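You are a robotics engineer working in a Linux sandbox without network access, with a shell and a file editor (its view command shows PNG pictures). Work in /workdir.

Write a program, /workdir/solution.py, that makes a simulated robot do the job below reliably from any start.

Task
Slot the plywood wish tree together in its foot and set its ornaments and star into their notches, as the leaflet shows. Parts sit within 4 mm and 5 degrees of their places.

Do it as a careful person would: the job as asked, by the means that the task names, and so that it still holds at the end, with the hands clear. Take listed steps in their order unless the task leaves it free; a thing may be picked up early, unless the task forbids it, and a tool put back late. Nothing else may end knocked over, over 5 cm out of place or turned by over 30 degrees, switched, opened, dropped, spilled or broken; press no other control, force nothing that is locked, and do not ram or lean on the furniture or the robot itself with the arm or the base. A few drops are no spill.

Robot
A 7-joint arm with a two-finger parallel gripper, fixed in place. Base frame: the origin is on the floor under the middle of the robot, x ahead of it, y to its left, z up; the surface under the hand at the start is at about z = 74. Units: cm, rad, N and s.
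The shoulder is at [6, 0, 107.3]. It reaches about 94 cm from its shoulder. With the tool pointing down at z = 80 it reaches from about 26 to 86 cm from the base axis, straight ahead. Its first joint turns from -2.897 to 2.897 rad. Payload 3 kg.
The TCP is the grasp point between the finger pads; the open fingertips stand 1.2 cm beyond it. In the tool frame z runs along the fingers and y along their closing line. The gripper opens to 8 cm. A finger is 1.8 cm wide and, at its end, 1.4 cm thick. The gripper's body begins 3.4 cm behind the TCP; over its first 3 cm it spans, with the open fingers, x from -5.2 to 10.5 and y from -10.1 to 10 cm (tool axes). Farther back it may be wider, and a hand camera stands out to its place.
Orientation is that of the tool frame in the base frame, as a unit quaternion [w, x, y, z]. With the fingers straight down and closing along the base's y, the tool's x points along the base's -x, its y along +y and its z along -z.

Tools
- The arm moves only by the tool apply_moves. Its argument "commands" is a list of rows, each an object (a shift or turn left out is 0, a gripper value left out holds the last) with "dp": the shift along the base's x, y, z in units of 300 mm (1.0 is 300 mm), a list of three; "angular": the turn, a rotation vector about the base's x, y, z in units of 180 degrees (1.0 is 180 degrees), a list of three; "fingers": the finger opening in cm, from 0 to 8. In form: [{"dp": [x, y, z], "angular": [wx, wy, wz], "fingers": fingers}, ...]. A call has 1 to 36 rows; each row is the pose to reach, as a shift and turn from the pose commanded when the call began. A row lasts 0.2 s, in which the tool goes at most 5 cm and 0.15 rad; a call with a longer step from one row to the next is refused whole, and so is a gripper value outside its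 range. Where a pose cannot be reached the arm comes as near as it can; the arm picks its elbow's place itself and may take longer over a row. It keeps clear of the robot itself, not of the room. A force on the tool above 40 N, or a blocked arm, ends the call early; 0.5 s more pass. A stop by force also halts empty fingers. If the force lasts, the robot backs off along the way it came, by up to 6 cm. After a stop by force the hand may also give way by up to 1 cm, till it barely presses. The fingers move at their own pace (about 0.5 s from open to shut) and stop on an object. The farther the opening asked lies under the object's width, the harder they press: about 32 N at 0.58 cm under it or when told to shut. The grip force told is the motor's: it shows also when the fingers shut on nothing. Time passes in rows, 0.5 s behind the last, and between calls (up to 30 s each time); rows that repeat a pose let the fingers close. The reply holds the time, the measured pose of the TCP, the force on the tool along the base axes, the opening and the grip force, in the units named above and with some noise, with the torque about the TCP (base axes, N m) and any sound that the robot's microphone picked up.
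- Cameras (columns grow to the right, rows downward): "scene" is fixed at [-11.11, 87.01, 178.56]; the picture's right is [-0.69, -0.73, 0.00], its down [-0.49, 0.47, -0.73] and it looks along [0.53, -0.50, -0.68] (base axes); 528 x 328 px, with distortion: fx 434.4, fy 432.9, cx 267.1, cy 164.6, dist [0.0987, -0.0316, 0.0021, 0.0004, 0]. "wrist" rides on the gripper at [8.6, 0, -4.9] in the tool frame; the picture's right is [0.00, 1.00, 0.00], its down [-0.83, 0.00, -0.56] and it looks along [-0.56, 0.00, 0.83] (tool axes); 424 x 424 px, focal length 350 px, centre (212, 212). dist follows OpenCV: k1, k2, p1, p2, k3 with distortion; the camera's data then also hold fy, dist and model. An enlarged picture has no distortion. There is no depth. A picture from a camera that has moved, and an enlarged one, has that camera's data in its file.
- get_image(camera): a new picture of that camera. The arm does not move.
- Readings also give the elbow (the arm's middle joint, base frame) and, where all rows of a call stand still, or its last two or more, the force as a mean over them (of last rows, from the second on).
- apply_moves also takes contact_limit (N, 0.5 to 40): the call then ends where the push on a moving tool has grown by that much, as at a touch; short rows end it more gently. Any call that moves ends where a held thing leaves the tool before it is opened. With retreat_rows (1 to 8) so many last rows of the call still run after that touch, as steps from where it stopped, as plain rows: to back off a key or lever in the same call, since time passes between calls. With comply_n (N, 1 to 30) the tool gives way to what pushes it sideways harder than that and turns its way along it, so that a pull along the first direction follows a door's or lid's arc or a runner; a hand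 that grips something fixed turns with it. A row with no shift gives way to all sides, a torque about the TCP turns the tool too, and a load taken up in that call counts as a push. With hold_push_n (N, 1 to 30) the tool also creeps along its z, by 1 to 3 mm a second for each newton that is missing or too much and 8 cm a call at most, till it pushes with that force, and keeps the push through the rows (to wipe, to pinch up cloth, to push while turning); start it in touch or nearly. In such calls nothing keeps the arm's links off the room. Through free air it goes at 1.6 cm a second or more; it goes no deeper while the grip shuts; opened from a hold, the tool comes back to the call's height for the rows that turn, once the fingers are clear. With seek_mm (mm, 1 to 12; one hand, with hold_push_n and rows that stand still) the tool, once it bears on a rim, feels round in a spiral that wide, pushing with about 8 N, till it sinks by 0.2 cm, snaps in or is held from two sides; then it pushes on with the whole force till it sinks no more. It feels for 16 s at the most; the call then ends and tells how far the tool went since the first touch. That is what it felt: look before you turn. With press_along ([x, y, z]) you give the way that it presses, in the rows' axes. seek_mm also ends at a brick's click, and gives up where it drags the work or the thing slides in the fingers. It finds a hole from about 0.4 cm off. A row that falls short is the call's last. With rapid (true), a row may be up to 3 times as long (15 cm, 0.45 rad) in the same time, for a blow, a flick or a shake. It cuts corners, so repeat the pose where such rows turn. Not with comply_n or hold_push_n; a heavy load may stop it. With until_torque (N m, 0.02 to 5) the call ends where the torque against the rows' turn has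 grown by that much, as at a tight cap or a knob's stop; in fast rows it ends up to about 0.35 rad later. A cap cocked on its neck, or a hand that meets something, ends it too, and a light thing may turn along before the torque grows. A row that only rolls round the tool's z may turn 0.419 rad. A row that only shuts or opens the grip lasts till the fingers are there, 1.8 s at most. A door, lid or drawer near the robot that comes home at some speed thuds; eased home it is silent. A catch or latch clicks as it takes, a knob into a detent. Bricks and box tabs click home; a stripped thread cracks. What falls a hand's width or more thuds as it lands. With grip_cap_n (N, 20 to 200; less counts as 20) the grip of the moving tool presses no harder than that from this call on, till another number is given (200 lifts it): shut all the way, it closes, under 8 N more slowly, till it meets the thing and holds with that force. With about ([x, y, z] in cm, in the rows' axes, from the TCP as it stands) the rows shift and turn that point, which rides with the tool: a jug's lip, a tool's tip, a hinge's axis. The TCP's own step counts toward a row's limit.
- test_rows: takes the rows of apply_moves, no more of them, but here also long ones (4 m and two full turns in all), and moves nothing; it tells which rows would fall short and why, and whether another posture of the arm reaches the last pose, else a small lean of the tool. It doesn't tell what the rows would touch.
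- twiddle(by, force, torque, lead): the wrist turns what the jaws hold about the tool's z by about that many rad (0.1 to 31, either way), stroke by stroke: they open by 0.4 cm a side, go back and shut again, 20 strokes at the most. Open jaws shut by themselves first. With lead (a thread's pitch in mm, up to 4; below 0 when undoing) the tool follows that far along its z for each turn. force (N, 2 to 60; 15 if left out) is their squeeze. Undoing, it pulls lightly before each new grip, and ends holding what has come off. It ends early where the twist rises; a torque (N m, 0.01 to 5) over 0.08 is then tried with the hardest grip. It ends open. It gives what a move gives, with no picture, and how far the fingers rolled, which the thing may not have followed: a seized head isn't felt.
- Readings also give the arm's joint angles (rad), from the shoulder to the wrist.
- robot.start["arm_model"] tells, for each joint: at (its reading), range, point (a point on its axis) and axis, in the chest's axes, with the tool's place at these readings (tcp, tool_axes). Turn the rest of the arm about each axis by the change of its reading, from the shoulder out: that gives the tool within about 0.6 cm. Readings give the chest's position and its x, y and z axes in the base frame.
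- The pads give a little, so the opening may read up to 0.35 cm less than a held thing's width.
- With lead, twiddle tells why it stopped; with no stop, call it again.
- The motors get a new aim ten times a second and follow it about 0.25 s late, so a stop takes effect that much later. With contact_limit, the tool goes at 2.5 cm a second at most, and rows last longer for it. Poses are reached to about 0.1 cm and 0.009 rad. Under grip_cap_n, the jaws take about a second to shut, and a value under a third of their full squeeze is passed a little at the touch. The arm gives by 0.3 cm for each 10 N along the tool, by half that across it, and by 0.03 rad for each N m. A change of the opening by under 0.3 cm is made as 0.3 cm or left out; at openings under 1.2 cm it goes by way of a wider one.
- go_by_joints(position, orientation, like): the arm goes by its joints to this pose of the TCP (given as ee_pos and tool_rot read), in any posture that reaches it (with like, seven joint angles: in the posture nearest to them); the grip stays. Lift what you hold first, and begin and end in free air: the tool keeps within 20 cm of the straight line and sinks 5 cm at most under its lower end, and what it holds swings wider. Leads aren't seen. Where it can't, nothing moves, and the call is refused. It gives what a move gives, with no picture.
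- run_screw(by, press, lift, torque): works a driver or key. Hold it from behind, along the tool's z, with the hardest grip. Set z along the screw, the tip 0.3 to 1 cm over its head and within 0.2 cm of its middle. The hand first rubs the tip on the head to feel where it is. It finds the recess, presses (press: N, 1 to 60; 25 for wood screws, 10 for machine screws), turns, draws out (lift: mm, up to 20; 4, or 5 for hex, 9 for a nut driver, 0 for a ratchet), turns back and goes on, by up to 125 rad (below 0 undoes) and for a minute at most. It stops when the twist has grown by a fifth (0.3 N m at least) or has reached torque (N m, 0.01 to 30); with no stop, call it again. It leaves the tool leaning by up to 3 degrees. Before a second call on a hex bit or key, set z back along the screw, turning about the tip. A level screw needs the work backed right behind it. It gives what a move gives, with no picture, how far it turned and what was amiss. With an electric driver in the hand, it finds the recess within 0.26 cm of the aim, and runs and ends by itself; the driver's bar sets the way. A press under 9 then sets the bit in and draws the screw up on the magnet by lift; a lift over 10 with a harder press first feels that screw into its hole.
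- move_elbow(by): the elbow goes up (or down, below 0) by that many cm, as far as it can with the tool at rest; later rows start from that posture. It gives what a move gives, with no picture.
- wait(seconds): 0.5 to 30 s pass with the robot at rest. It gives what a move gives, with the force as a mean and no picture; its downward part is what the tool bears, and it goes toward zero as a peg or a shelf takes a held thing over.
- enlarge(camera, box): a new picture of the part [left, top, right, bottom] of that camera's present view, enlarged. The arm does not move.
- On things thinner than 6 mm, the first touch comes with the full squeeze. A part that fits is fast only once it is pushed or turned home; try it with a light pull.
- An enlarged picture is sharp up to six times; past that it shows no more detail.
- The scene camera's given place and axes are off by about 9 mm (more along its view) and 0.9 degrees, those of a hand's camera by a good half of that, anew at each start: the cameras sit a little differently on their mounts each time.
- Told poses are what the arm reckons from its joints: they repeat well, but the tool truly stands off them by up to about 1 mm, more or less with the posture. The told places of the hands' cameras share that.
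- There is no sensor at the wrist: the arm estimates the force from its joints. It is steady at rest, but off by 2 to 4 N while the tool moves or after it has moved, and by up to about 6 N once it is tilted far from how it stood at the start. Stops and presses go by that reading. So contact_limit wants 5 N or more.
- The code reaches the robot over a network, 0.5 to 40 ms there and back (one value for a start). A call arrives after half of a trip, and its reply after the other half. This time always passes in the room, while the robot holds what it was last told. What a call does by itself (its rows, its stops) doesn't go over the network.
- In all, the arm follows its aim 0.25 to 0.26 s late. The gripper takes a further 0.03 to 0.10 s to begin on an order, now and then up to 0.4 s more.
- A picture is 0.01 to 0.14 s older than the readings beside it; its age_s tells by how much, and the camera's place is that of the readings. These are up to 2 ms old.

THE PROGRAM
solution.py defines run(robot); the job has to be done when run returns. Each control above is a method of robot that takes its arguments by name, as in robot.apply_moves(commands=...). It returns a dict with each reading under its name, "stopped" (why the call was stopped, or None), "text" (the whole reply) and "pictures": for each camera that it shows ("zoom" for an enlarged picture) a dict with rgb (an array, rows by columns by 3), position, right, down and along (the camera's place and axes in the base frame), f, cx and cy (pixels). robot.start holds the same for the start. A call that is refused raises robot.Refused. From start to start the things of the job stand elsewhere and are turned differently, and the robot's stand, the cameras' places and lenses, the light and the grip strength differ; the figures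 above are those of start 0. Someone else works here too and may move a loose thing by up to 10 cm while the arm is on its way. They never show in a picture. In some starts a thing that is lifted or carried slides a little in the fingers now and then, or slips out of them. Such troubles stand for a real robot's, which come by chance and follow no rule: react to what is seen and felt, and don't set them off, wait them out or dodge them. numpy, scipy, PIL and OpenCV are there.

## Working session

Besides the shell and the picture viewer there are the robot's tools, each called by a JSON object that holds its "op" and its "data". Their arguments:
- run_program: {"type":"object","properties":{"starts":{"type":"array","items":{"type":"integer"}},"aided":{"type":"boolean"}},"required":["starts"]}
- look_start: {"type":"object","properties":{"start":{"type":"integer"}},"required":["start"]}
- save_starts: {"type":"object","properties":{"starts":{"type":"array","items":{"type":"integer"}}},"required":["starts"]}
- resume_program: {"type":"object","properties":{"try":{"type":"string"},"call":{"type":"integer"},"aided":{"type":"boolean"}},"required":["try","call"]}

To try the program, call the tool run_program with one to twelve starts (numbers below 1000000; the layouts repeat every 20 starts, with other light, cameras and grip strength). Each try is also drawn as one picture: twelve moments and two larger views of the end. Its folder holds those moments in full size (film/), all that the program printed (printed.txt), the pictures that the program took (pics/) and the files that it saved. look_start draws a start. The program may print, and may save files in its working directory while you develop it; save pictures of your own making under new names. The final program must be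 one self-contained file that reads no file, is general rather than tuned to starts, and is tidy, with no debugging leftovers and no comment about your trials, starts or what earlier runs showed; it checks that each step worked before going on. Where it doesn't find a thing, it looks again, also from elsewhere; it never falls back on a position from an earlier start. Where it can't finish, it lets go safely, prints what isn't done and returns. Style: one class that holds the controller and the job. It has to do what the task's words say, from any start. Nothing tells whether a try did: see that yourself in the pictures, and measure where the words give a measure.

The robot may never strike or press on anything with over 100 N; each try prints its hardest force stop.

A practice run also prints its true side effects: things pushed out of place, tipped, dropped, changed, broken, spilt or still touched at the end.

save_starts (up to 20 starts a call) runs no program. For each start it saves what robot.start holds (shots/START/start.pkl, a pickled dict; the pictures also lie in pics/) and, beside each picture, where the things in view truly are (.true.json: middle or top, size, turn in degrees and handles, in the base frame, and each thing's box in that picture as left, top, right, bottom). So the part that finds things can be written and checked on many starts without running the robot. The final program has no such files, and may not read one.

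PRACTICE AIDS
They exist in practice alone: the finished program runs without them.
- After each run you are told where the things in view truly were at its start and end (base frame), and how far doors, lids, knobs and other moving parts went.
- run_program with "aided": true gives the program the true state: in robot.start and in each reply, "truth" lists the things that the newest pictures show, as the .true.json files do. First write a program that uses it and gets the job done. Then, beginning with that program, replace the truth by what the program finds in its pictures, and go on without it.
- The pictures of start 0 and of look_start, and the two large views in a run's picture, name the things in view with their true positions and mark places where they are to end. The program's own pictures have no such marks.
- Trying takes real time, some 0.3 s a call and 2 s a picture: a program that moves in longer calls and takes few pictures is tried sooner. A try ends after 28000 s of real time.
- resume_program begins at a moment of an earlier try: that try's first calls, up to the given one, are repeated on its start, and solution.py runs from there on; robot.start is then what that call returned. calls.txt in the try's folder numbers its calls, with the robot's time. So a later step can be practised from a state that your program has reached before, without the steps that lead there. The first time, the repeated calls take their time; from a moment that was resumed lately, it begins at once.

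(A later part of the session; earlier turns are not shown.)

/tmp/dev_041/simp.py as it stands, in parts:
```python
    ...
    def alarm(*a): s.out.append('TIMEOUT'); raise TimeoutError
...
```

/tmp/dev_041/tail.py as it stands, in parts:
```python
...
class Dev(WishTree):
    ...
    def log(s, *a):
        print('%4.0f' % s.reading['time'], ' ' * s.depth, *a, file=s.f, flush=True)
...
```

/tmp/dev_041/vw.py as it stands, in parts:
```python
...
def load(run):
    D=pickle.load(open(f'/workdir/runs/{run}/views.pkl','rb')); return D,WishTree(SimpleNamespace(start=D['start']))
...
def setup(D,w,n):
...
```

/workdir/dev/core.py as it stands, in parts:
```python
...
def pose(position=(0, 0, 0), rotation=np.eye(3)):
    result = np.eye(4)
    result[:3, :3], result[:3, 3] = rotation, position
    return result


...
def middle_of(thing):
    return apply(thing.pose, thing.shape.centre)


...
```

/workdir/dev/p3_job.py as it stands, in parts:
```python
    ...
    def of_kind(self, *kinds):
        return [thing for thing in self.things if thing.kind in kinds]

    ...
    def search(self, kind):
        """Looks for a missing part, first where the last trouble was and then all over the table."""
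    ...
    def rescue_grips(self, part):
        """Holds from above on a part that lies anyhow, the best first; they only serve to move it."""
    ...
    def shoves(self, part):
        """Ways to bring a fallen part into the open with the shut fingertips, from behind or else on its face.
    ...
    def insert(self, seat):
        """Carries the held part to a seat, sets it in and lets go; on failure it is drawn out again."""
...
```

{"op": "run_program", "data": {"starts": [243,248,249,250,251,252,253,254]}}

```text
start 243: the program ran to its end; ended at 5193 s after 2546 calls; force stops 0; side effects: none; picture: runs/042_start243/film.png
truly, at the start (base frame, cm): tree foot middle [70.3, 11.6, 75.3], turned -179.0 degrees; light green tree panel middle [65.8, 37.7, 83.1], turned -87.0 degrees; dark green tree panel middle [66.6, -11.5, 84.9], turned -93.0 degrees; ball ornament middle [55.8, 47.7, 76.9], turned -120.0 degrees; bell ornament middle [52.5, 42.0, 76.9], turned -120.0 degrees; parcel ornament middle [49.2, 36.3, 76.9], turned -120.0 degrees; parcel ornament middle [53.1, 18.6, 76.9], turned -101.0 degrees; star ornament middle [51.8, 12.1, 77.4], turned -101.0 degrees; ball ornament middle [50.5, 5.6, 76.9], turned -101.0 degrees; bell ornament middle [49.2, -0.8, 76.9], turned -101.0 degrees; ornament holder middle [51.2, 8.9, 74.8], turned -101.0 degrees; panel holder middle [66.6, -11.5, 75.2], turned -93.0 degrees
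truly, at the end (base frame, cm): tree foot middle [69.7, 14.0, 75.3], turned 49.0 degrees; light green tree panel middle [69.7, 14.0, 83.3], turned -131.0 degrees; dark green tree panel middle [69.7, 14.0, 85.1], turned 140.0 degrees; ball ornament middle [75.8, 20.9, 80.5], turned -41.0 degrees; bell ornament middle [62.7, 20.0, 80.5], turned 49.0 degrees; parcel ornament middle [66.0, 9.9, 86.2], turned -41.0 degrees; parcel ornament middle [73.4, 18.2, 86.2], turned -41.0 degrees; star ornament middle [86.6, 42.0, 76.1], turned 102.0 degrees; ball ornament middle [63.6, 7.2, 80.5], turned 139.0 degrees; bell ornament middle [76.8, 8.1, 80.5], turned -130.0 degrees; ornament holder middle [51.2, 8.9, 74.8], turned -101.0 degrees
setback: the ball slipped out of the fingers
setback: the parcel slipped out of the fingers
setback: the star slipped out of the fingers
setback: the star slipped out of the fingers
setback: the star slipped out of the fingers
setback: the star slipped out of the fingers
not done: light (not checked), dark (not checked), bell (not checked), bell (not checked), ball (not checked), ball (not checked), parcel (not checked), parcel (not checked), star (not set)
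filled li da be be ba ba pa pa --

start 248: the program ran to its end; ended at 2172 s after 1156 calls; force stops 1, the hardest at 40 N; side effects: none; picture: runs/042_start248/film.png
truly, at the start (base frame, cm): tree foot middle [37.2, 64.7, 75.3], turned -33.0 degrees; light green tree panel middle [23.2, 82.5, 83.1], turned -15.0 degrees; dark green tree panel middle [55.3, 46.1, 84.9], turned -49.0 degrees; ball ornament middle [6.3, 76.5, 76.9], turned -39.0 degrees; bell ornament middle [11.5, 72.4, 76.9], turned -39.0 degrees; parcel ornament middle [16.6, 68.2, 76.9], turned -39.0 degrees; parcel ornament middle [39.9, 47.7, 76.9], turned -47.0 degrees; star ornament middle [44.4, 42.9, 77.4], turned -47.0 degrees; ball ornament middle [49.0, 38.1, 76.9], turned -47.0 degrees; bell ornament middle [53.5, 33.4, 76.9], turned -47.0 degrees; ornament holder middle [46.7, 40.5, 74.8], turned -47.0 degrees; ornament holder middle [11.5, 72.4, 74.8], turned -39.0 degrees; panel holder middle [55.3, 46.1, 75.2], turned -49.0 degrees
truly, at the end (base frame, cm): tree foot middle [37.7, 64.8, 75.3], turned 128.0 degrees; light green tree panel middle [37.8, 64.8, 83.3], turned 128.0 degrees; dark green tree panel middle [37.8, 64.8, 85.1], turned -142.0 degrees; ball ornament middle [32.1, 72.0, 80.5], turned -141.0 degrees; bell ornament middle [30.5, 59.2, 80.5], turned -53.0 degrees; parcel ornament middle [34.3, 69.1, 86.2], turned -141.0 degrees; parcel ornament middle [41.2, 60.4, 86.2], turned -142.0 degrees; star ornament middle [37.8, 64.8, 94.9], turned -52.0 degrees; ball ornament middle [43.5, 57.6, 80.5], turned -141.0 degrees; bell ornament middle [45.0, 70.5, 80.5], turned -52.0 degrees
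setback: the bell slipped out of the fingers
setback: a bell is not to be found
setback: the arm fell short of its pose
setback: stopped in row 2: the force on the tool passed its limit at 40 N (the readings are from after the stop); the commanded pose is now the measured one
setback: the fingers did not close on the parcel as they should
the tree is finished
filled li da be be ba ba pa pa st

start 249: the program ran to its end; ended at 1200 s after 848 calls; force stops 0; side effects: none; picture: runs/042_start249/film.png
truly, at the start (base frame, cm): tree foot middle [45.6, 65.6, 75.3], turned -35.0 degrees; light green tree panel middle [32.9, 82.9, 83.1], turned -58.0 degrees; dark green tree panel middle [65.8, 47.0, 84.9], turned -69.0 degrees; ball ornament middle [18.3, 73.1, 76.9], turned -53.0 degrees; bell ornament middle [22.4, 67.9, 76.9], turned -53.0 degrees; parcel ornament middle [26.4, 62.6, 76.9], turned -53.0 degrees; parcel ornament middle [36.1, 44.8, 76.9], turned -44.0 degrees; star ornament middle [40.8, 40.2, 77.4], turned -44.0 degrees; ball ornament middle [45.6, 35.6, 76.9], turned -44.0 degrees; bell ornament middle [50.4, 31.0, 76.9], turned -44.0 degrees; ornament holder middle [43.2, 37.9, 74.8], turned -44.0 degrees
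truly, at the end (base frame, cm): tree foot middle [50.2, 61.9, 75.3], turned 11.0 degrees; light green tree panel middle [50.2, 61.8, 83.3], turned 11.0 degrees; dark green tree panel middle [50.2, 61.8, 85.1], turned -78.0 degrees; ball ornament middle [41.2, 60.1, 80.5], turned 101.0 degrees; bell ornament middle [52.1, 52.8, 80.5], turned 12.0 degrees; parcel ornament middle [55.7, 62.9, 86.2], turned 101.0 degrees; parcel ornament middle [44.7, 60.8, 86.2], turned 101.0 degrees; star ornament middle [50.2, 61.8, 94.9], turned 11.0 degrees; ball ornament middle [59.2, 63.6, 80.5], turned -79.0 degrees; bell ornament middle [48.3, 70.8, 80.5], turned 12.0 degrees
setback: the fingertips did not meet the foot
setback: the ball slipped out of the fingers
setback: the ball slipped out of the fingers
setback: the bell does not sit in its place
the tree is finished
filled li da be be ba ba pa pa st

start 250: the program ran to its end; ended at 2317 s after 1362 calls; force stops 0; side effects: wt gift0 on the floor; picture: runs/042_start250/film.png
truly, at the start (base frame, cm): tree foot middle [48.3, 61.7, 75.3], turned -42.0 degrees; light green tree panel middle [31.2, 82.0, 83.1], turned -35.0 degrees; dark green tree panel middle [63.9, 42.9, 84.9], turned -9.0 degrees; ball ornament middle [12.3, 66.0, 76.9], turned -24.0 degrees; bell ornament middle [18.4, 63.3, 76.9], turned -24.0 degrees; parcel ornament middle [24.4, 60.6, 76.9], turned -24.0 degrees; parcel ornament middle [36.5, 42.2, 76.9], turned -24.0 degrees; star ornament middle [42.5, 39.5, 77.4], turned -24.0 degrees; ball ornament middle [48.5, 36.7, 76.9], turned -24.0 degrees; bell ornament middle [54.5, 34.0, 76.9], turned -24.0 degrees; ornament holder middle [45.5, 38.1, 74.8],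 turned -24.0 degrees; panel holder middle [63.9, 42.9, 75.2], turned -9.0 degrees
truly, at the end (base frame, cm): tree foot middle [48.7, 61.2, 75.3], turned 161.0 degrees; light green tree panel middle [48.7, 61.2, 83.3], turned 161.0 degrees; dark green tree panel middle [48.7, 61.2, 85.1], turned -108.0 degrees; ball ornament middle [40.0, 64.3, 80.5], turned 71.0 degrees; bell ornament middle [51.6, 70.0, 80.5], turned 162.0 degrees; parcel ornament middle [-13.6, 72.4, 0.3], turned -8.0 degrees; parcel ornament middle [36.4, 42.2, 76.9], turned -24.0 degrees; star ornament middle [42.4, 39.5, 77.4], turned -24.0 degrees; bell ornament middle [45.8, 52.5, 80.5], turned -18.0 degrees
setback: the ball slipped out of the fingers
setback: the parcel slipped out of the fingers
setback: a parcel is not to be found
setback: the parcel is not where it was
setback: a parcel is not to be found
setback: a parcel is not to be found
setback: stopped in row 2: the arm was blocked (arm near the robot's body); the commanded pose is now the measured one
setback: stopped in row 20: the arm was blocked (arm near the robot's body); the commanded pose is now the measured one
setback: a parcel is not to be found
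setback: a parcel is not to be found
setback: the parcel is not where it was
not done: parcel (not set), parcel (not set), star (not set)
filled li da be be ba ba -- -- --

start 251: the program ran to its end; ended at 1071 s after 755 calls; force stops 0; side effects: none; picture: runs/042_start251/film.png
truly, at the start (base frame, cm): tree foot middle [50.6, 44.8, 75.3], turned 168.0 degrees; light green tree panel middle [62.0, 64.7, 83.1], turned -88.0 degrees; dark green tree panel middle [78.4, 19.0, 84.9], turned -87.0 degrees; ball ornament middle [51.8, 70.5, 76.9], turned -118.0 degrees; bell ornament middle [48.7, 64.7, 76.9], turned -118.0 degrees; parcel ornament middle [45.5, 58.9, 76.9], turned -118.0 degrees; parcel ornament middle [63.6, 31.0, 76.9], turned -117.0 degrees; star ornament middle [60.7, 25.1, 77.4], turned -117.0 degrees; ball ornament middle [57.7, 19.2, 76.9], turned -117.0 degrees; bell ornament middle [54.7, 13.3, 76.9], turned -117.0 degrees; ornament holder middle [59.2, 22.2, 74.8], turned -117.0 degrees; panel holder middle [78.4, 19.0, 75.2], turned -87.0 degrees
truly, at the end (base frame, cm): tree foot middle [40.8, 43.6, 75.3], turned -156.0 degrees; light green tree panel middle [40.7, 43.6, 83.3], turned 24.0 degrees; dark green tree panel middle [40.7, 43.6, 85.1], turned -66.0 degrees; ball ornament middle [32.3, 39.9, 80.5], turned -66.0 degrees; bell ornament middle [44.5, 35.2, 80.5], turned -155.0 degrees; parcel ornament middle [45.8, 45.8, 86.2], turned -66.0 degrees; parcel ornament middle [35.6, 41.3, 86.2], turned -66.0 degrees; star ornament middle [40.7, 43.5, 94.9], turned 24.0 degrees; ball ornament middle [49.1, 47.3, 80.5], turned -66.0 degrees; bell ornament middle [37.0, 51.9, 80.5], turned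 24.0 degrees
setback: the tree is not where it was
setback: the ball slipped out of the fingers
the tree is finished
filled li da be be ba ba pa pa st

start 252: the program ran to its end; ended at 1307 s after 848 calls; force stops 0; side effects: none; picture: runs/042_start252/film.png
truly, at the start (base frame, cm): tree foot middle [43.9, 67.3, 75.3], turned 10.0 degrees; light green tree panel middle [25.2, 85.3, 83.1], turned -20.0 degrees; dark green tree panel middle [54.9, 48.0, 84.9], turned -66.0 degrees; ball ornament middle [20.8, 65.5, 76.9], turned -33.0 degrees; bell ornament middle [26.3, 61.9, 76.9], turned -33.0 degrees; parcel ornament middle [31.9, 58.3, 76.9], turned -33.0 degrees; parcel ornament middle [42.0, 44.8, 76.9], turned -64.0 degrees; star ornament middle [44.9, 38.8, 77.4], turned -64.0 degrees; ball ornament middle [47.8, 32.9, 76.9], turned -64.0 degrees; bell ornament middle [50.8, 27.0, 76.9], turned -64.0 degrees; ornament holder middle [26.3, 61.9, 74.8], turned -33.0 degrees
truly, at the end (base frame, cm): tree foot middle [47.3, 67.3, 75.3], turned 53.0 degrees; light green tree panel middle [47.4, 67.3, 83.3], turned 53.0 degrees; dark green tree panel middle [47.4, 67.3, 85.1], turned -37.0 degrees; ball ornament middle [41.8, 60.0, 80.5], turned -38.0 degrees; bell ornament middle [40.0, 72.8, 80.5], turned 53.0 degrees; parcel ornament middle [44.0, 62.9, 86.2], turned 143.0 degrees; parcel ornament middle [50.8, 71.7, 86.2], turned -37.0 degrees; star ornament middle [47.4, 67.3, 94.9], turned -127.0 degrees; ball ornament middle [53.0, 74.6, 80.5], turned -38.0 degrees; bell ornament middle [54.8, 61.7, 80.5], turned -127.0 degrees
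setback: the bell slipped out of the fingers
the tree is finished
filled li da be be ba ba pa pa st

start 253: the program ran to its end; ended at 914 s after 663 calls; force stops 0; side effects: none; picture: runs/042_start253/film.png
truly, at the start (base frame, cm): tree foot middle [73.1, 20.6, 75.3], turned -150.0 degrees; light green tree panel middle [68.7, 49.9, 83.1], turned -101.0 degrees; dark green tree panel middle [67.2, -3.9, 84.9], turned -80.0 degrees; ball ornament middle [57.1, 50.9, 76.9], turned -103.0 degrees; bell ornament middle [55.6, 44.5, 76.9], turned -103.0 degrees; parcel ornament middle [54.2, 38.0, 76.9], turned -103.0 degrees; parcel ornament middle [51.4, 19.3, 76.9], turned -118.0 degrees; star ornament middle [48.3, 13.5, 77.4], turned -118.0 degrees; ball ornament middle [45.1, 7.7, 76.9], turned -118.0 degrees; bell ornament middle [42.0, 1.9, 76.9], turned -118.0 degrees; ornament holder middle [46.7, 10.6, 74.8], turned -118.0 degrees; ornament holder middle [55.6, 44.5, 74.8], turned -103.0 degrees
truly, at the end (base frame, cm): tree foot middle [72.6, 20.2, 75.3], turned -47.0 degrees; light green tree panel middle [72.6, 20.2, 83.3], turned 133.0 degrees; dark green tree panel middle [72.6, 20.2, 85.1], turned 43.0 degrees; ball ornament middle [78.9, 13.4, 80.5], turned 43.0 degrees; bell ornament middle [65.8, 13.9, 80.5], turned 134.0 degrees; parcel ornament middle [68.8, 24.2, 86.2], turned -137.0 degrees; parcel ornament middle [76.4, 16.1, 86.2], turned -137.0 degrees; star ornament middle [72.6, 20.2, 94.9], turned 133.0 degrees; ball ornament middle [66.3, 26.9, 80.5], turned 43.0 degrees; bell ornament middle [79.4, 26.4, 80.5], turned -47.0 degrees; ornament holder middle [46.6, 10.6, 74.8], turned -119.0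 degrees
setback: the bell slipped out of the fingers
setback: the bell slipped out of the fingers
the tree is finished
filled li da be be ba ba pa pa st

start 254: the program ran to its end; ended at 2886 s after 956 calls; force stops 0; side effects: none; picture: runs/042_start254/film.png
truly, at the start (base frame, cm): tree foot middle [67.6, 32.1, 75.3], turned 149.0 degrees; light green tree panel middle [70.0, 57.5, 83.1], turned -101.0 degrees; dark green tree panel middle [66.3, 4.7, 84.9], turned -80.0 degrees; ball ornament middle [56.8, 62.6, 76.9], turned -82.0 degrees; bell ornament middle [57.6, 56.1, 76.9], turned -82.0 degrees; parcel ornament middle [58.5, 49.5, 76.9], turned -82.0 degrees; parcel ornament middle [53.6, 11.0, 76.9], turned -88.0 degrees; star ornament middle [53.8, 4.4, 77.4], turned -88.0 degrees; ball ornament middle [54.0, -2.2, 76.9], turned -88.0 degrees; bell ornament middle [54.3, -8.8, 76.9], turned -88.0 degrees; ornament holder middle [53.9, 1.1, 74.8], turned -88.0 degrees; panel holder middle [66.3, 4.7, 75.2], turned -80.0 degrees
truly, at the end (base frame, cm): tree foot middle [66.5, 30.0, 75.3], turned 114.0 degrees; light green tree panel middle [66.5, 30.0, 83.3], turned -66.0 degrees; dark green tree panel middle [66.5, 30.0, 85.1], turned -155.0 degrees; ball ornament middle [77.8, 75.0, 74.3], turned -67.0 degrees; bell ornament middle [58.2, 26.1, 80.5], turned -65.0 degrees; parcel ornament middle [58.5, 49.5, 76.9], turned -82.0 degrees; parcel ornament middle [53.6, 11.0, 76.9], turned -88.0 degrees; star ornament middle [53.8, 4.4, 77.4], turned -88.0 degrees; ball ornament middle [62.9, 38.4, 80.5], turned 24.0 degrees; bell ornament middle [74.9, 33.9, 80.5], turned -65.0 degrees
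setback: the ball slipped out of the fingers
not done: light (not checked), dark (not checked), bell (not checked), bell (not checked), ball (not set), ball (not checked), parcel (not set), parcel (not set), star (not set)
filled li da be be -- ba -- -- --
```

```bash
cd /workdir && ls -ld --time-style=full-iso runs/042_* runs/041_start247 | awk '{print $7,$9}' && ls -l --time-style=full-iso solution.py runs/042_*/log.txt | awk '{print $7,$9}'; uptime; nproc
```

```text
20:36:45.136122662 runs/041_start247
22:48:33.431767509 runs/042_start243
22:07:57.559876902 runs/042_start248
21:28:45.431982533 runs/042_start249
21:45:51.031936475 runs/042_start250
21:26:46.735987864 runs/042_start251
21:32:40.059971996 runs/042_start252
21:25:44.139990675 runs/042_start253
03:01:58.383084672 runs/042_start254
22:45:21.776157788 runs/042_start243/log.txt
22:07:10.307879024 runs/042_start248/log.txt
21:28:08.423984195 runs/042_start249/log.txt
21:44:56.602004573 runs/042_start250/log.txt
21:26:10.595989487 runs/042_start251/log.txt
21:32:07.899973441 runs/042_start252/log.txt
21:25:05.623992404 runs/042_start253/log.txt
03:00:27.988089244 runs/042_start254/log.txt
21:09:27.148672781 solution.py
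 03:02:26 up 17:13,  0 users,  load average: 0.14, 0.61, 0.85
2
```

```bash
cd /workdir && grep -n "FORCED\|!!\|>pick\|>shove\|>turn_tree\|>put_down" runs/042_start243/log.txt | awk -F: '$1>400' | cut -c1-110 | head -70
```

```text
408: 529   !! insert the ball slipped out of the fingers
434: 554  >shove ball   
459: 622  >pick ball w4.2/116 
473: 644  >put_down
504: 701  >turn_tree 1.83 
519: 740  >pick ball w4.2/50 
584: 837  >pick parcel w3.4/25 
594: 855   FORCED DROP parcel [50.63 33.67 94.03]
596: 857   !! insert the parcel slipped out of the fingers
642: 926  >pick parcel w3.4/50 
688:1000  >turn_tree -0.52 
703:1039  >pick parcel w3.4/18 
774:1165  >pick star w5.7/-0 
785:1186   !! insert the star slipped out of the fingers
837:1282  >pick star w0.6/0 
850:1304  >put_down
882:1357  >pick star w5.7/3 
895:1374  >put_down
925:1410  >pick star w5.7/50 
937:1436   !! pick the star slipped out of the fingers
953:1454  >pick star w5.7/60 
965:1480   !! pick the star slipped out of the fingers
981:1499  >pick star w5.7/50 
996:1537   !! insert the star slipped out of the fingers
1058:1654  >turn_tree 0.80 
1107:1792  >turn_tree 0.80 
1156:1939  >turn_tree 0.80 
1203:2068  >turn_tree 0.80 
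1250:2202  >turn_tree 0.80 
1297:2319  >turn_tree 0.80 
1344:2464  >turn_tree 0.80 
1391:2601  >turn_tree 0.80 
1438:2736  >turn_tree 0.80 
1487:2880  >turn_tree 0.80 
1534:3021  >turn_tree 0.80 
1583:3160  >turn_tree 0.80 
1630:3297  >turn_tree 0.80 
1677:3436  >turn_tree 0.80 
1724:3573  >turn_tree 0.80 
1773:3722  >turn_tree 0.80 
1820:3848  >turn_tree 0.80 
1867:3991  >turn_tree 0.80 
1916:4136  >turn_tree 0.80 
1963:4278  >turn_tree 0.80 
2012:4421  >turn_tree 0.80 
2061:4565  >turn_tree 0.80 
2108:4690  >turn_tree 0.80 
2155:4839  >turn_tree 0.80 
2204:4988  >turn_tree 0.80 
2251:5123  >turn_tree 0.80 
```

```bash
cd /workdir && sed -n '774,800p;925,1010p' runs/042_start243/log.txt | cut -c1-135 | grep -v "detect\|ok " | head -90
```

```text
1165  >pick star w5.7/-0 
1169     at [51.88 12.28 82.67] e [0.04 0.03 0.01] [ 1 -2  3] F [0.6, 0.8, 2.0] w 6.5 q [ 0.32  0.27 -0.05  2.47  0.06  0.42  0.41] 
1170     at [51.79 12.22 81.59] e [-0.01  0.07 -0.01] [ 0 -2  0] F [0.0, 1.8, 2.2] w 6.5 
1172     at [51.76 12.19 79.79] e [-0.03  0.04 -0.01] [ 0 -2  0] F [0.7, 0.0, 0.6] w 6.5 
1173     at [51.87 12.14 78.63] e [0.05 0.02 0.03] [ 0 -2  0] F [-0.2, 0.8, 0.7] w 6.5 
1175     at [51.87 12.14 78.64] e [0.05 0.02 0.04] [ 0 -2  0] F [-0.1, 0.7, 0.7] w 5.8 
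1177     at [51.82 12.08 81.09] e [-0.   -0.04 -0.01] [ 0 -2  0] F [-0.7, 3.6, -0.3] w 5.8 q [ 0.32  0.31 -0.06  2.48  0.05  0.36  0.42
1177  >insert star
1186     at [ 65.17  12.98 106.05] e [-5.06 -0.34  5.73] [   3   -3 -608] F [2.3, 3.0, -0.2] w 0.0 q [ 0.29  0.18 -0.08  1.86  0.01  1.
1186   !! insert the star slipped out of the fingers
1186  >search 
1190     at [ 55.74  11.57 104.03] e [ 0.07 -0.04  0.04] [-4  0 -2] F [0.8, 1.4, 1.0] w 0.0 q [ 0.34  0.01 -0.11  2.12  0.01  1.17  0.0
1192     at [ 55.74  11.58 104.02] e [ 0.07 -0.03  0.03] [-4  0 -2] F [0.6, 1.5, 1.1] w 7.98 
1192   >examine star
1196      at [56.64 13.15 90.68] e [-0.02  0.01 -0.01] [ 3  0 -4] F [1.2, 0.7, 1.2] w 7.98 q [ 0.29  0.14 -0.04  2.41  0.32  0.45 -0.98
1200      at [53.89 18.14 90.71] e [ 0.06 -0.02  0.02] [-5  3 -2] F [0.9, -0.1, 1.3] w 7.98 q [ 0.55  0.11 -0.18  2.48 -0.13  0.37  0.4
1200    fit star v172 0.95 [60.97 18.77 74.19] d1.50 r0.1
1200    fit star v172 0.95 [60.98 18.77 74.19] d0.26 r0.5
1200    fit star v172 0.69 [60.28 20.19 78.54] d0.31 r0.7
1200  >find_tree
1206     at [ 60.59  13.04 103.99] e [-0.02  0.04 -0.  ] [-2 -5  0] F [-0.7, 0.4, 1.2] w 7.98 q [ 0.43  0.15 -0.21  1.93  0.06  1.2   0
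1410  >pick star w5.7/50 
1423     at [41.04 22.85 78.73] e [-0.04  0.02  0.01] [ 6 -1 -1] F [3.7, 1.5, 1.8] w 6.69 q [ 0.72  0.31 -0.04  2.58 -1.84  0.58 -0.37]
1424     at [41.54 22.72 78.04] e [-0.01  0.02  0.02] [ 5 -3  2] F [1.5, -0.2, 3.1] w 6.69 
1426     at [42.65 22.33 76.64] e [-0. -0.  0.] [ 5 -3  2] F [1.4, 1.2, 3.5] w 6.69 
1427     at [43.39 22.12 76.07] e [0.01 0.02 0.05] [ 5 -3  2] F [2.2, 0.8, 2.5] w 6.69 
1428     at [43.37 22.13 75.84] e [-0.01  0.03  0.02] [ 5 -3  2] F [1.6, 0.8, 2.6] w 6.69 
1430     at [43.38 22.13 75.64] e [-0.    0.03  0.02] [ 5 -3  2] F [1.0, 1.4, 2.0] w 6.69 
1431     at [43.37 22.12 75.54] e [-0.01  0.02  0.12] [ 2 -2  1] F [1.9, 0.7, 5.6] w 6.69 
1432     at [43.39 22.14 75.62] e [0.01 0.04 0.02] [ 2 -2  1] F [2.4, 0.7, 2.4] w 6.69 
1433     at [43.4  22.14 75.62] e [0.02 0.04 0.02] [ 2 -2  1] F [2.6, 0.6, 2.3] w 5.77 
1436     at [43.32 22.07 78.11] e [-0.06 -0.03  0.01] [ 3 -2  3] F [2.4, 0.2, 2.2] w 0.0 q [ 0.68  0.35 -0.07  2.53 -1.89  0.56 -0.37] 
1436   !! pick the star slipped out of the fingers
1436  >search 
1445     at [ 36.61  15.89 103.98] e [ 0.01 -0.05 -0.01] [-1 -4  0] F [-0.1, 1.2, -1.0] w 0.0 q [ 0.62 -0.52 -0.12  2.63 -0.09  1.16 -0
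1446     at [ 36.61  15.9  103.98] e [ 0.01 -0.04 -0.01] [-1 -4  0] F [0.0, 1.3, -0.8] w 8.01 
1446   >examine star
1450      at [43.09 20.54 89.89] e [ 0.02  0.02 -0.05] [0 1 0] F [2.3, 1.8, -0.9] w 8.01 q [ 0.66  0.02 -0.13  2.52 -0.12  0.79 -0.35] 
1454      at [42.54 21.37 89.91] e [ 0.04 -0.02 -0.03] [-2 -3  3] F [0.9, -0.3, -0.2] w 8.01 q [ 0.64  0.02 -0.13  2.52  0.12  0.79  0.
1454    fit star v205 0.91 [46.73 21.44 74.5 ] d1.40 r0.3
1454    fit star v205 0.92 [46.73 21.44 74.5 ] d0.27 r1.1
1454  >pick star w5.7/60 
1467     at [41.68 22.5  79.11] e [ 0.04 -0.05 -0.  ] [ 4  0 -2] F [2.0, 0.1, 1.4] w 6.69 q [ 0.89  0.32 -0.34  2.54 -1.85  0.27 -0.53]
1468     at [42.05 22.51 78.29] e [ 0.01 -0.01 -0.03] [2 0 3] F [0.8, 2.0, 1.4] w 6.69 
1470     at [42.92 22.29 76.68] e [ 0.   -0.03 -0.08] [2 0 3] F [1.2, 2.1, 0.9] w 6.69 
1471     at [43.48 22.21 76.01] e [-0.02 -0.02 -0.01] [2 0 3] F [1.1, -0.3, 0.9] w 6.69 
1472     at [43.46 22.19 75.82] e [-0.04 -0.04  0.  ] [4 0 3] F [1.1, -0.5, 0.8] w 6.69 
1474     at [43.45 22.21 75.58] e [-0.05 -0.02 -0.04] [4 0 3] F [1.4, -0.5, 1.3] w 6.69 
1475     at [43.44 22.21 75.52] e [-0.06 -0.02  0.1 ] [0 0 2] F [0.9, -0.4, 4.5] w 6.69 
1476     at [43.43 22.2  75.53] e [-0.07 -0.03 -0.05] [ 1 -2  3] F [0.8, -0.6, 1.7] w 6.72 
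1477     at [43.46 22.21 75.58] e [-0.04 -0.02  0.  ] [2 1 3] F [0.8, 0.8, 1.7] w 5.77 
1480     at [43.49 22.19 78.06] e [-0.01 -0.04 -0.02] [2 1 3] F [1.7, -0.9, 2.3] w 0.0 q [ 0.88  0.38 -0.36  2.48 -1.9   0.24 -0.49] 
1480   !! pick the star slipped out of the fingers
1480  >search 
1489     at [ 35.69  17.77 103.97] e [ 0.01  0.02 -0.02] [4 0 5] F [2.4, 0.7, -0.8] w 0.0 q [ 0.74 -0.52 -0.2   2.63 -0.09  1.17  0.15]
1491     at [ 35.69  17.77 103.97] e [ 0.01  0.02 -0.02] [4 0 5] F [2.5, 1.4, -0.1] w 8.01 
1491   >examine star
1495      at [43.37 20.23 90.01] e [ 0.04  0.05 -0.05] [-1 -1  0] F [1.5, 1.3, 0.3] w 8.01 q [ 0.79  0.02 -0.27  2.52 -0.11  0.79 -0.35
1499      at [42.77 21.07 90.04] e [ 0.    0.01 -0.02] [-2 -3 -1] F [0.3, 2.2, 1.0] w 8.01 q [ 0.76  0.02 -0.26  2.52  0.12  0.79  0.35
1499    fit star v209 0.90 [47.19 21.42 74.54] d1.51 r0.9
1499    fit star v209 0.90 [47.19 21.42 74.54] d0.30 r1.4
1499  >pick star w5.7/50 
1514     at [41.25 21.59 78.76] e [ 0.06 -0.03  0.04] [ 4  2 -2] F [1.7, 0.2, 2.5] w 6.69 q [ 1.18  0.35 -0.54  2.57 -2.33  0.38 -0.1 ]
1515     at [41.71 21.66 78.02] e [ 0.01 -0.01  0.01] [3 0 2] F [0.7, 0.1, 1.4] w 6.69 
1517     at [42.84 21.6  76.59] e [-0.02 -0.02 -0.04] [3 0 2] F [2.9, 2.7, 3.4] w 6.69 
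1518     at [43.69 21.63 75.97] e [ 0.05  0.01 -0.04] [3 0 2] F [-0.8, 1.5, 1.3] w 6.69 
1520     at [43.7  21.64 75.79] e [ 0.06  0.02 -0.02] [3 0 2] F [-1.1, 1.5, 1.2] w 6.69 
1521     at [43.69 21.64 75.57] e [ 0.05  0.02 -0.04] [3 0 2] F [-0.6, 1.4, 1.7] w 6.69 
1522     at [43.68 21.65 75.51] e [0.04 0.03 0.1 ] [ 0 -1  3] F [-0.9, 1.6, 4.8] w 6.69 
1523     at [43.68 21.65 75.51] e [ 0.04  0.03 -0.06] [ 1 -1  1] F [-1.0, 1.9, 1.8] w 6.69 
1524     at [43.68 21.65 75.51] e [ 0.04  0.03 -0.06] [ 1 -1  3] F [-0.6, 1.8, 1.5] w 5.77 
1527     at [43.64 21.62 78.1 ] e [-0.   -0.    0.03] [ 1 -1  1] F [1.3, 0.5, 0.5] w 5.77 q [ 1.15  0.41 -0.54  2.49 -2.38  0.35 -0.06]
1527   fit star v212 0.95 [47.16 21.64 77.09] d0.31 r0.9
1527  >insert star
1537     at [ 68.3   13.23 106.06] e [-2.17  0.71  5.89] [ -42 -140   42] F [-2.5, -0.9, 0.2] w 0.0 q [ 2.22 -0.94 -1.81  1.59 -0.15  1
1537   !! insert the star slipped out of the fingers
1537  >search 
1537   >search_seat star
1537    >unwind 
1541       at [ 44.13   8.09 118.01] e [-0.01  0.   -0.03] [ 0 -2  0] F [0.4, 1.6, 1.5] w 0.0 q [ 1.2  -0.79 -0.76  2.28 -0.41  1.5  -1
1548      at [ 74.28   3.44 105.22] e [ 0.02  0.03 -0.01] [-1 -1  3] F [-2.0, 1.2, 0.6] w 0.0 q [-0.02  0.6  -0.09  1.26  0.48  1.54 -2
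1550      at [ 74.28   3.44 105.23] e [ 0.02  0.03 -0.  ] [-1 -1  3] F [-2.1, 1.6, 0.6] w 7.95 
1550    fit star v213 0.33 [68.83 14.89 89.8 ] d5.56 r80.0
1550    fit star v213 0.00 [70.08 13.29 93.67] d0.00 r0.0
1550    fit star v213 0.00 [70.08 13.29 95.07] d0.00 r0.0
1557     at [ 58.48  13.22 103.99] e [-0.03 -0.   -0.  ] [ 3 -3  0] F [2.0, 2.0, -1.1] w 7.95 q [ 0.46  0.09 -0.22  2.01  0.05  1.19  0
1557   fit long_rack v214 1.00 [51.14  8.92 74.99] d0.26 r0.1
1562     at [ 64.05   5.23 103.99] e [-0.01 -0.03 -0.  ] [-2  0 -1] F [2.1, 3.0, -0.3] w 7.95 q [ 0.33  0.18 -0.21  1.91 -0.1   1.14 -0
1562   fit holder v215 1.00 [65.74 37.48 75.44] d0.29 r0.1
```

```bash
cd /workdir && grep -n "FORCED\|!!\|>pick\|>shove\|>turn_tree\|>put_down\|>examine" runs/042_start254/log.txt | awk -F: '$1>300' | cut -c1-110 | head -14; echo; grep -n "FORCED\|!!\|>pick\|>shove\|>turn_tree\|>put_down" runs/042_start248/log.txt | cut -c1-130; echo; grep -n "FORCED\|!!\|>pick\|>shove\|>turn_tree\|>put_down" runs/042_start250/log.txt | cut -c1-130 | tail -24
```

```text
338: 412  >turn_tree 1.31 
353: 476  >pick bell w0.8/18 
394: 567  >turn_tree 0.80 
409: 633  >turn_tree 0.80 
424: 701  >turn_tree 0.80 
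439: 755  >turn_tree 0.80 
454: 809  >turn_tree 0.80 
469: 868  >turn_tree 0.80 
484: 922  >turn_tree 0.80 
499: 977  >turn_tree 0.80 
514:1031  >turn_tree 0.80 
529:1090  >turn_tree 0.80 
544:1154  >turn_tree 0.80 
559:1208  >turn_tree 0.80 

77:  80  >pick light w7.5/20 
117: 120  >pick dark w2.2/-0 
208: 202  >pick ball w4.2/36 
249: 265  >turn_tree 0.79 
264: 306  >pick bell w0.8/18 
274: 328   FORCED DROP bell [38.54 55.56 94.  ]
276: 330   !! insert the bell slipped out of the fingers
302: 355  >pick bell w0.8/18 
343: 439  >pick ball w1.0/18 
384: 528  >turn_tree 0.80 
412: 598  >turn_tree 0.80 
446: 682  >turn_tree 0.80 
474: 754  >turn_tree 0.80 
562: 944   >turn_tree 1.60 
579: 987   !! search a bell is not to be found
595:1012  >turn_tree 0.80 
624:1088  >turn_tree 0.80 
651:1152  >turn_tree 0.80 
677:1217  >shove bell   
704:1300  >shove bell   
729:1366  >turn_tree 2.36 
762:1447  >shove bell   
787:1502  >shove bell   
817:1557  >pick bell w4.2/90 
830:1576  >put_down
859:1615  >turn_tree 0.79 
874:1646  >pick bell w0.8/50 
939:1734  >pick parcel w3.4/18 
980:1778  >turn_tree -1.57 
995:1817  >pick parcel w3.4/18 
1003:1836   !! pick the arm fell short of its pose
1004:1836  >pick parcel w0.6/-0 
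1006:1838   !! pick stopped in row 2: the force on the tool passed its limit at 40 N (the readings are from after the stop); the c
1007:1838  >pick parcel w0.6/-0 
1016:1864   !! pick the fingers did not close on the parcel as they should
1031:1879  >shove parcel   
1062:1936  >pick parcel w3.4/90 
1075:1953  >put_down
1104:1988  >pick parcel w3.4/50 
1191:2115  >pick star w5.7/10 

295: 288   !! pick the ball slipped out of the fingers
310: 300  >pick ball w1.0/18 
351: 362  >turn_tree 2.09 
366: 406  >pick bell w0.8/18 
407: 454  >pick ball w1.0/18 
464: 522  >pick parcel w3.4/25 
474: 554   FORCED DROP parcel [40.27 57.34 94.01]
476: 556   !! insert the parcel slipped out of the fingers
586: 771   >turn_tree 1.60 
603: 818   !! search a parcel is not to be found
664: 923  >pick parcel w4.3/-90 
667: 936   !! pick the parcel is not where it was
769:1179   >turn_tree 1.60 
784:1217   !! search a parcel is not to be found
871:1418   >turn_tree 1.60 
886:1445   !! search a parcel is not to be found
948:1584    !! examine stopped in row 2: the arm was blocked (arm near the robot's body); the commanded pose is now the measured o
953:1599   !! search stopped in row 20: the arm was blocked (arm near the robot's body); the commanded pose is now the measured on
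1024:1779   >turn_tree 1.60 
1039:1815   !! search a parcel is not to be found
1136:2057   >turn_tree 1.60 
1151:2104   !! search a parcel is not to be found
1240:2300  >pick parcel w4.3/90 
1243:2312   !! pick the parcel is not where it was
```

```bash
cd /workdir && cat > /tmp/p.py <<'E'
import sys,time,cProfile,pstats; sys.path.insert(0,'/workdir/dev')
from vw import *
D,w=load(sys.argv[1]); n=int(sys.argv[2]); kind=sys.argv[3]
full=[k for k,e in enumerate(D['views']) if abs(e['pic']['f']-D['start']['pictures']['wrist']['f'])<1]
first=next(k for k,e in enumerate(D['views']) if k not in full)
w.overview=[setup(D,w,k)[0] for k in range(max(0,first-6),first)]
setup(D,w,n); w.foot=w.of_kind('foot')[0]; w.site=w.foot.pose[:3,3]; w.least_bend=-0.4
part=min(w.of_kind(kind),key=lambda t:middle_of(t)[2]); print(middle_of(part), part.pose[:3,2])
t=time.time(); g=next(w.rescue_grips(part),None); print('rescue',g is not None,time.time()-t)
import signal
def stop(*a): raise KeyboardInterrupt
signal.signal(signal.SIGALRM,stop); signal.alarm(100)
pr=cProfile.Profile(); pr.enable(); t=time.time()
try: s=next(w.shoves(part),None); print('shove',s is not None)
except KeyboardInterrupt: print('cut')
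pr.disable(); print(time.time()-t)
pstats.Stats(pr).sort_stats('cumtime').print_stats(9)
E
sed -n 385,395p runs/042_start248/log.txt | grep -o " v[0-9]* " | head -1; sed -n 396,412p runs/042_start254/log.txt | grep -o " v[0-9]* " | head -1
(python3 /tmp/p.py 042_start254 $(sed -n 396,412p runs/042_start254/log.txt | grep -o " v[0-9]* " | head -1 | tr -d ' v') ball | grep -v "^$" | cut -c1-130 > /tmp/o1 &
python3 /tmp/p.py 042_start248 $(sed -n 385,395p runs/042_start248/log.txt | grep -o " v[0-9]* " | head -1| tr -d ' v') bell | grep -v "^$" | cut -c1-130 > /tmp/o2; wait); cat /tmp/o1 /tmp/o2
```

```text
 v75 
 v78 
[77.75 74.94 74.31] [0. 0. 1.]
rescue False 5.0556323528289795
cut
100.0002167224884
         27591561 function calls in 100.000 seconds
   Ordered by: cumulative time
   List reduced from 197 to 9 due to restriction <9>
   ncalls  tottime  percall  cumtime  percall filename:lineno(function)
        1    0.000    0.000  100.000  100.000 {built-in method builtins.next}
        1    0.116    0.116  100.000  100.000 /workdir/dev/core.py:1377(shoves)
     1575    0.025    0.000   85.086    0.054 /workdir/dev/core.py:1323(feasible)
     3149    0.022    0.000   85.057    0.027 {built-in method builtins.all}
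     3148    0.017    0.000   51.388    0.016 /workdir/dev/core.py:1325(<genexpr>)
     1574    4.264    0.003   51.371    0.033 /workdir/dev/core.py:404(posture)
    10498    0.271    0.000   46.409    0.004 /workdir/dev/core.py:441(clearance)
    10530    7.565    0.001   42.070    0.004 /workdir/dev/core.py:420(gap)
     9447    0.055    0.000   33.651    0.004 /workdir/dev/core.py:1324(<genexpr>)
[35.29 60.12 77.02] [-0. -0.  1.]
rescue False 0.555255651473999
shove False
44.28944969177246
         5081971 function calls in 44.289 seconds
   Ordered by: cumulative time
   List reduced from 196 to 9 due to restriction <9>
   ncalls  tottime  percall  cumtime  percall filename:lineno(function)
        1    0.000    0.000   44.289   44.289 {built-in method builtins.next}
        1    0.206    0.206   44.289   44.289 /workdir/dev/core.py:1377(shoves)
     6170    0.162    0.000   41.856    0.007 /workdir/dev/core.py:441(clearance)
     6202    7.378    0.001   39.316    0.006 /workdir/dev/core.py:420(gap)
   368473   18.365    0.000   18.365    0.000 {method 'reduce' of 'numpy.ufunc' objects}
   134747    0.167    0.000   16.268    0.000 {method 'max' of 'numpy.ndarray' objects}
    46123    3.123    0.000    6.342    0.000 /workdir/dev/core.py:108(outline_distance)
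   107679    5.303    0.000    5.348    0.000 /workdir/dev/core.py:38(apply)
```

```bash
cd /workdir && python3 - <<'E'
import glob,re,collections
c=collections.defaultdict(lambda:[0,0,0])
for f in sorted(glob.glob('runs/0[2-4]*/log.txt')):
    if int(f[5:8])<28: continue
    L=open(f).read().split('\n')
    for i,l in enumerate(L):
        m=re.search(r'>pick (\w+) (w[\d.]+/-?\d+)',l)
        if m and m[2].split('/')[1] in('50','60'):
            k=(m[1],m[2]); c[k][0]+=1
            for l2 in L[i+1:i+70]:
                if '>pick' in l2 or '>check_seat' in l2 or 'FORCED' in l2: break
                if '!! pick' in l2 and 'slipped' in l2: c[k][1]+=1; break
                if '!!' in l2 and 'slipped' in l2: c[k][2]+=1; break
for k in sorted(c): print(k,c[k])
E
sed -n 995,1018p runs/042_start248/log.txt | cut -c1-190
```

```text
('ball', 'w4.2/50') [16, 0, 3]
('bell', 'w0.8/50') [12, 0, 0]
('bell', 'w0.8/60') [3, 0, 0]
('dark', 'w2.2/50') [1, 0, 0]
('light', 'w7.5/50') [13, 0, 9]
('parcel', 'w3.4/50') [10, 0, 0]
('parcel', 'w3.4/60') [2, 0, 0]
('star', 'w5.7/50') [9, 1, 2]
('star', 'w5.7/60') [2, 1, 1]
1817  >pick parcel w3.4/18 
1830     at [41.55 48.13 82.16] e [-0.01  0.04  0.04] [-7 -1  2] F [2.1, -0.9, 1.2] w 4.21 q [ 0.69  0.71  0.26  1.68 -0.12  1.14 -2.9 ] 
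1830   fit parcel v207 0.99 [40.78 46.76 74.88] d0.76 r1.8
1832     at [41.87 47.76 81.57] e [-0.01 -0.03  0.  ] [-1  2  0] F [1.3, 0.0, 1.2] w 4.21 
1832     ok parcel v208 1.00 [40.81 46.82 74.87] d0.04 r0.7
1833     at [41.59 47.58 80.61] e [-0.02  0.   -0.01] [-5  1  0] F [1.6, -0.2, 0.8] w 4.21 
1835     at [41.25 47.33 79.3 ] e [0.06 0.15 0.39] [-10  -7   0] F [2.6, 2.6, 9.0] w 4.19 
1836     at [41.05 47.37 79.17] e [0.21 0.61 1.39] [-14 -23   4] F [-0.1, 7.1, 28.3] w 4.16 
1836   !! pick the arm fell short of its pose
1836  >pick parcel w0.6/-0 
1838     at [40.98 47.37 79.12] e [-0.44  1.04 -4.37] [  -3  357 1558] F [2.5, 0.3, 2.1] w 2.48 q [ 0.7   0.72  0.25  1.77 -0.17  1.01 -2.87] stopped in row 2: the force on the tool passed i
1838   !! pick stopped in row 2: the force on the tool passed its limit at 40 N (the readings are from after the stop); the commanded pose is now the measured one
1838  >pick parcel w0.6/-0 
1854     at [41.47 46.32 83.36] e [ 0.05 -0.01 -0.13] [0 4 1] F [2.5, -1.5, 0.5] w 2.48 q [ 1.46  0.55 -0.54  2.06  0.47  0.66  1.42] 
1855     at [41.45 46.3  82.4 ] e [ 0.04 -0.03 -0.09] [0 4 1] F [1.4, -1.7, 0.6] w 2.48 
1856     at [41.43 46.23 80.59] e [ 0.04 -0.08 -0.1 ] [ 3  1 -3] F [1.4, -1.9, -1.0] w 2.48 
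1858     at [41.45 46.35 80.15] e [ 0.1  -0.03  0.36] [ 7 -2 -5] F [-1.1, -4.6, 11.9] w 2.48 
1859     at [41.4  46.34 80.15] e [ 0.05 -0.04 -0.06] [ 5 -3 -5] F [1.7, -2.5, 2.9] w 2.48 
1860     at [41.39 46.34 80.15] e [ 0.04 -0.04 -0.06] [ 6 -1 -5] F [1.7, -2.4, 2.9] w 2.48 
1862     at [41.35 46.34 80.1 ] e [ 0.   -0.04 -0.11] [ 6 -1 -5] F [0.2, -0.9, -0.9] w 3.27 
1864     at [41.41 46.46 84.08] e [ 0.02  0.05 -0.13] [ 6 -1 -5] F [1.2, -0.4, -2.3] w 3.27 q [ 1.46  0.53 -0.54  2.07  0.45  0.66  1.44] 
1864   !! pick the fingers did not close on the parcel as they should
1864  >search 
1870     at [ 33.95  40.3  103.92] e [ 0.07  0.01 -0.16] [-1  3 -5] F [1.3, -0.1, 0.1] w 3.27 q [ 1.44 -0.06 -0.48  2.19  0.01  1.16  0.22] 
```

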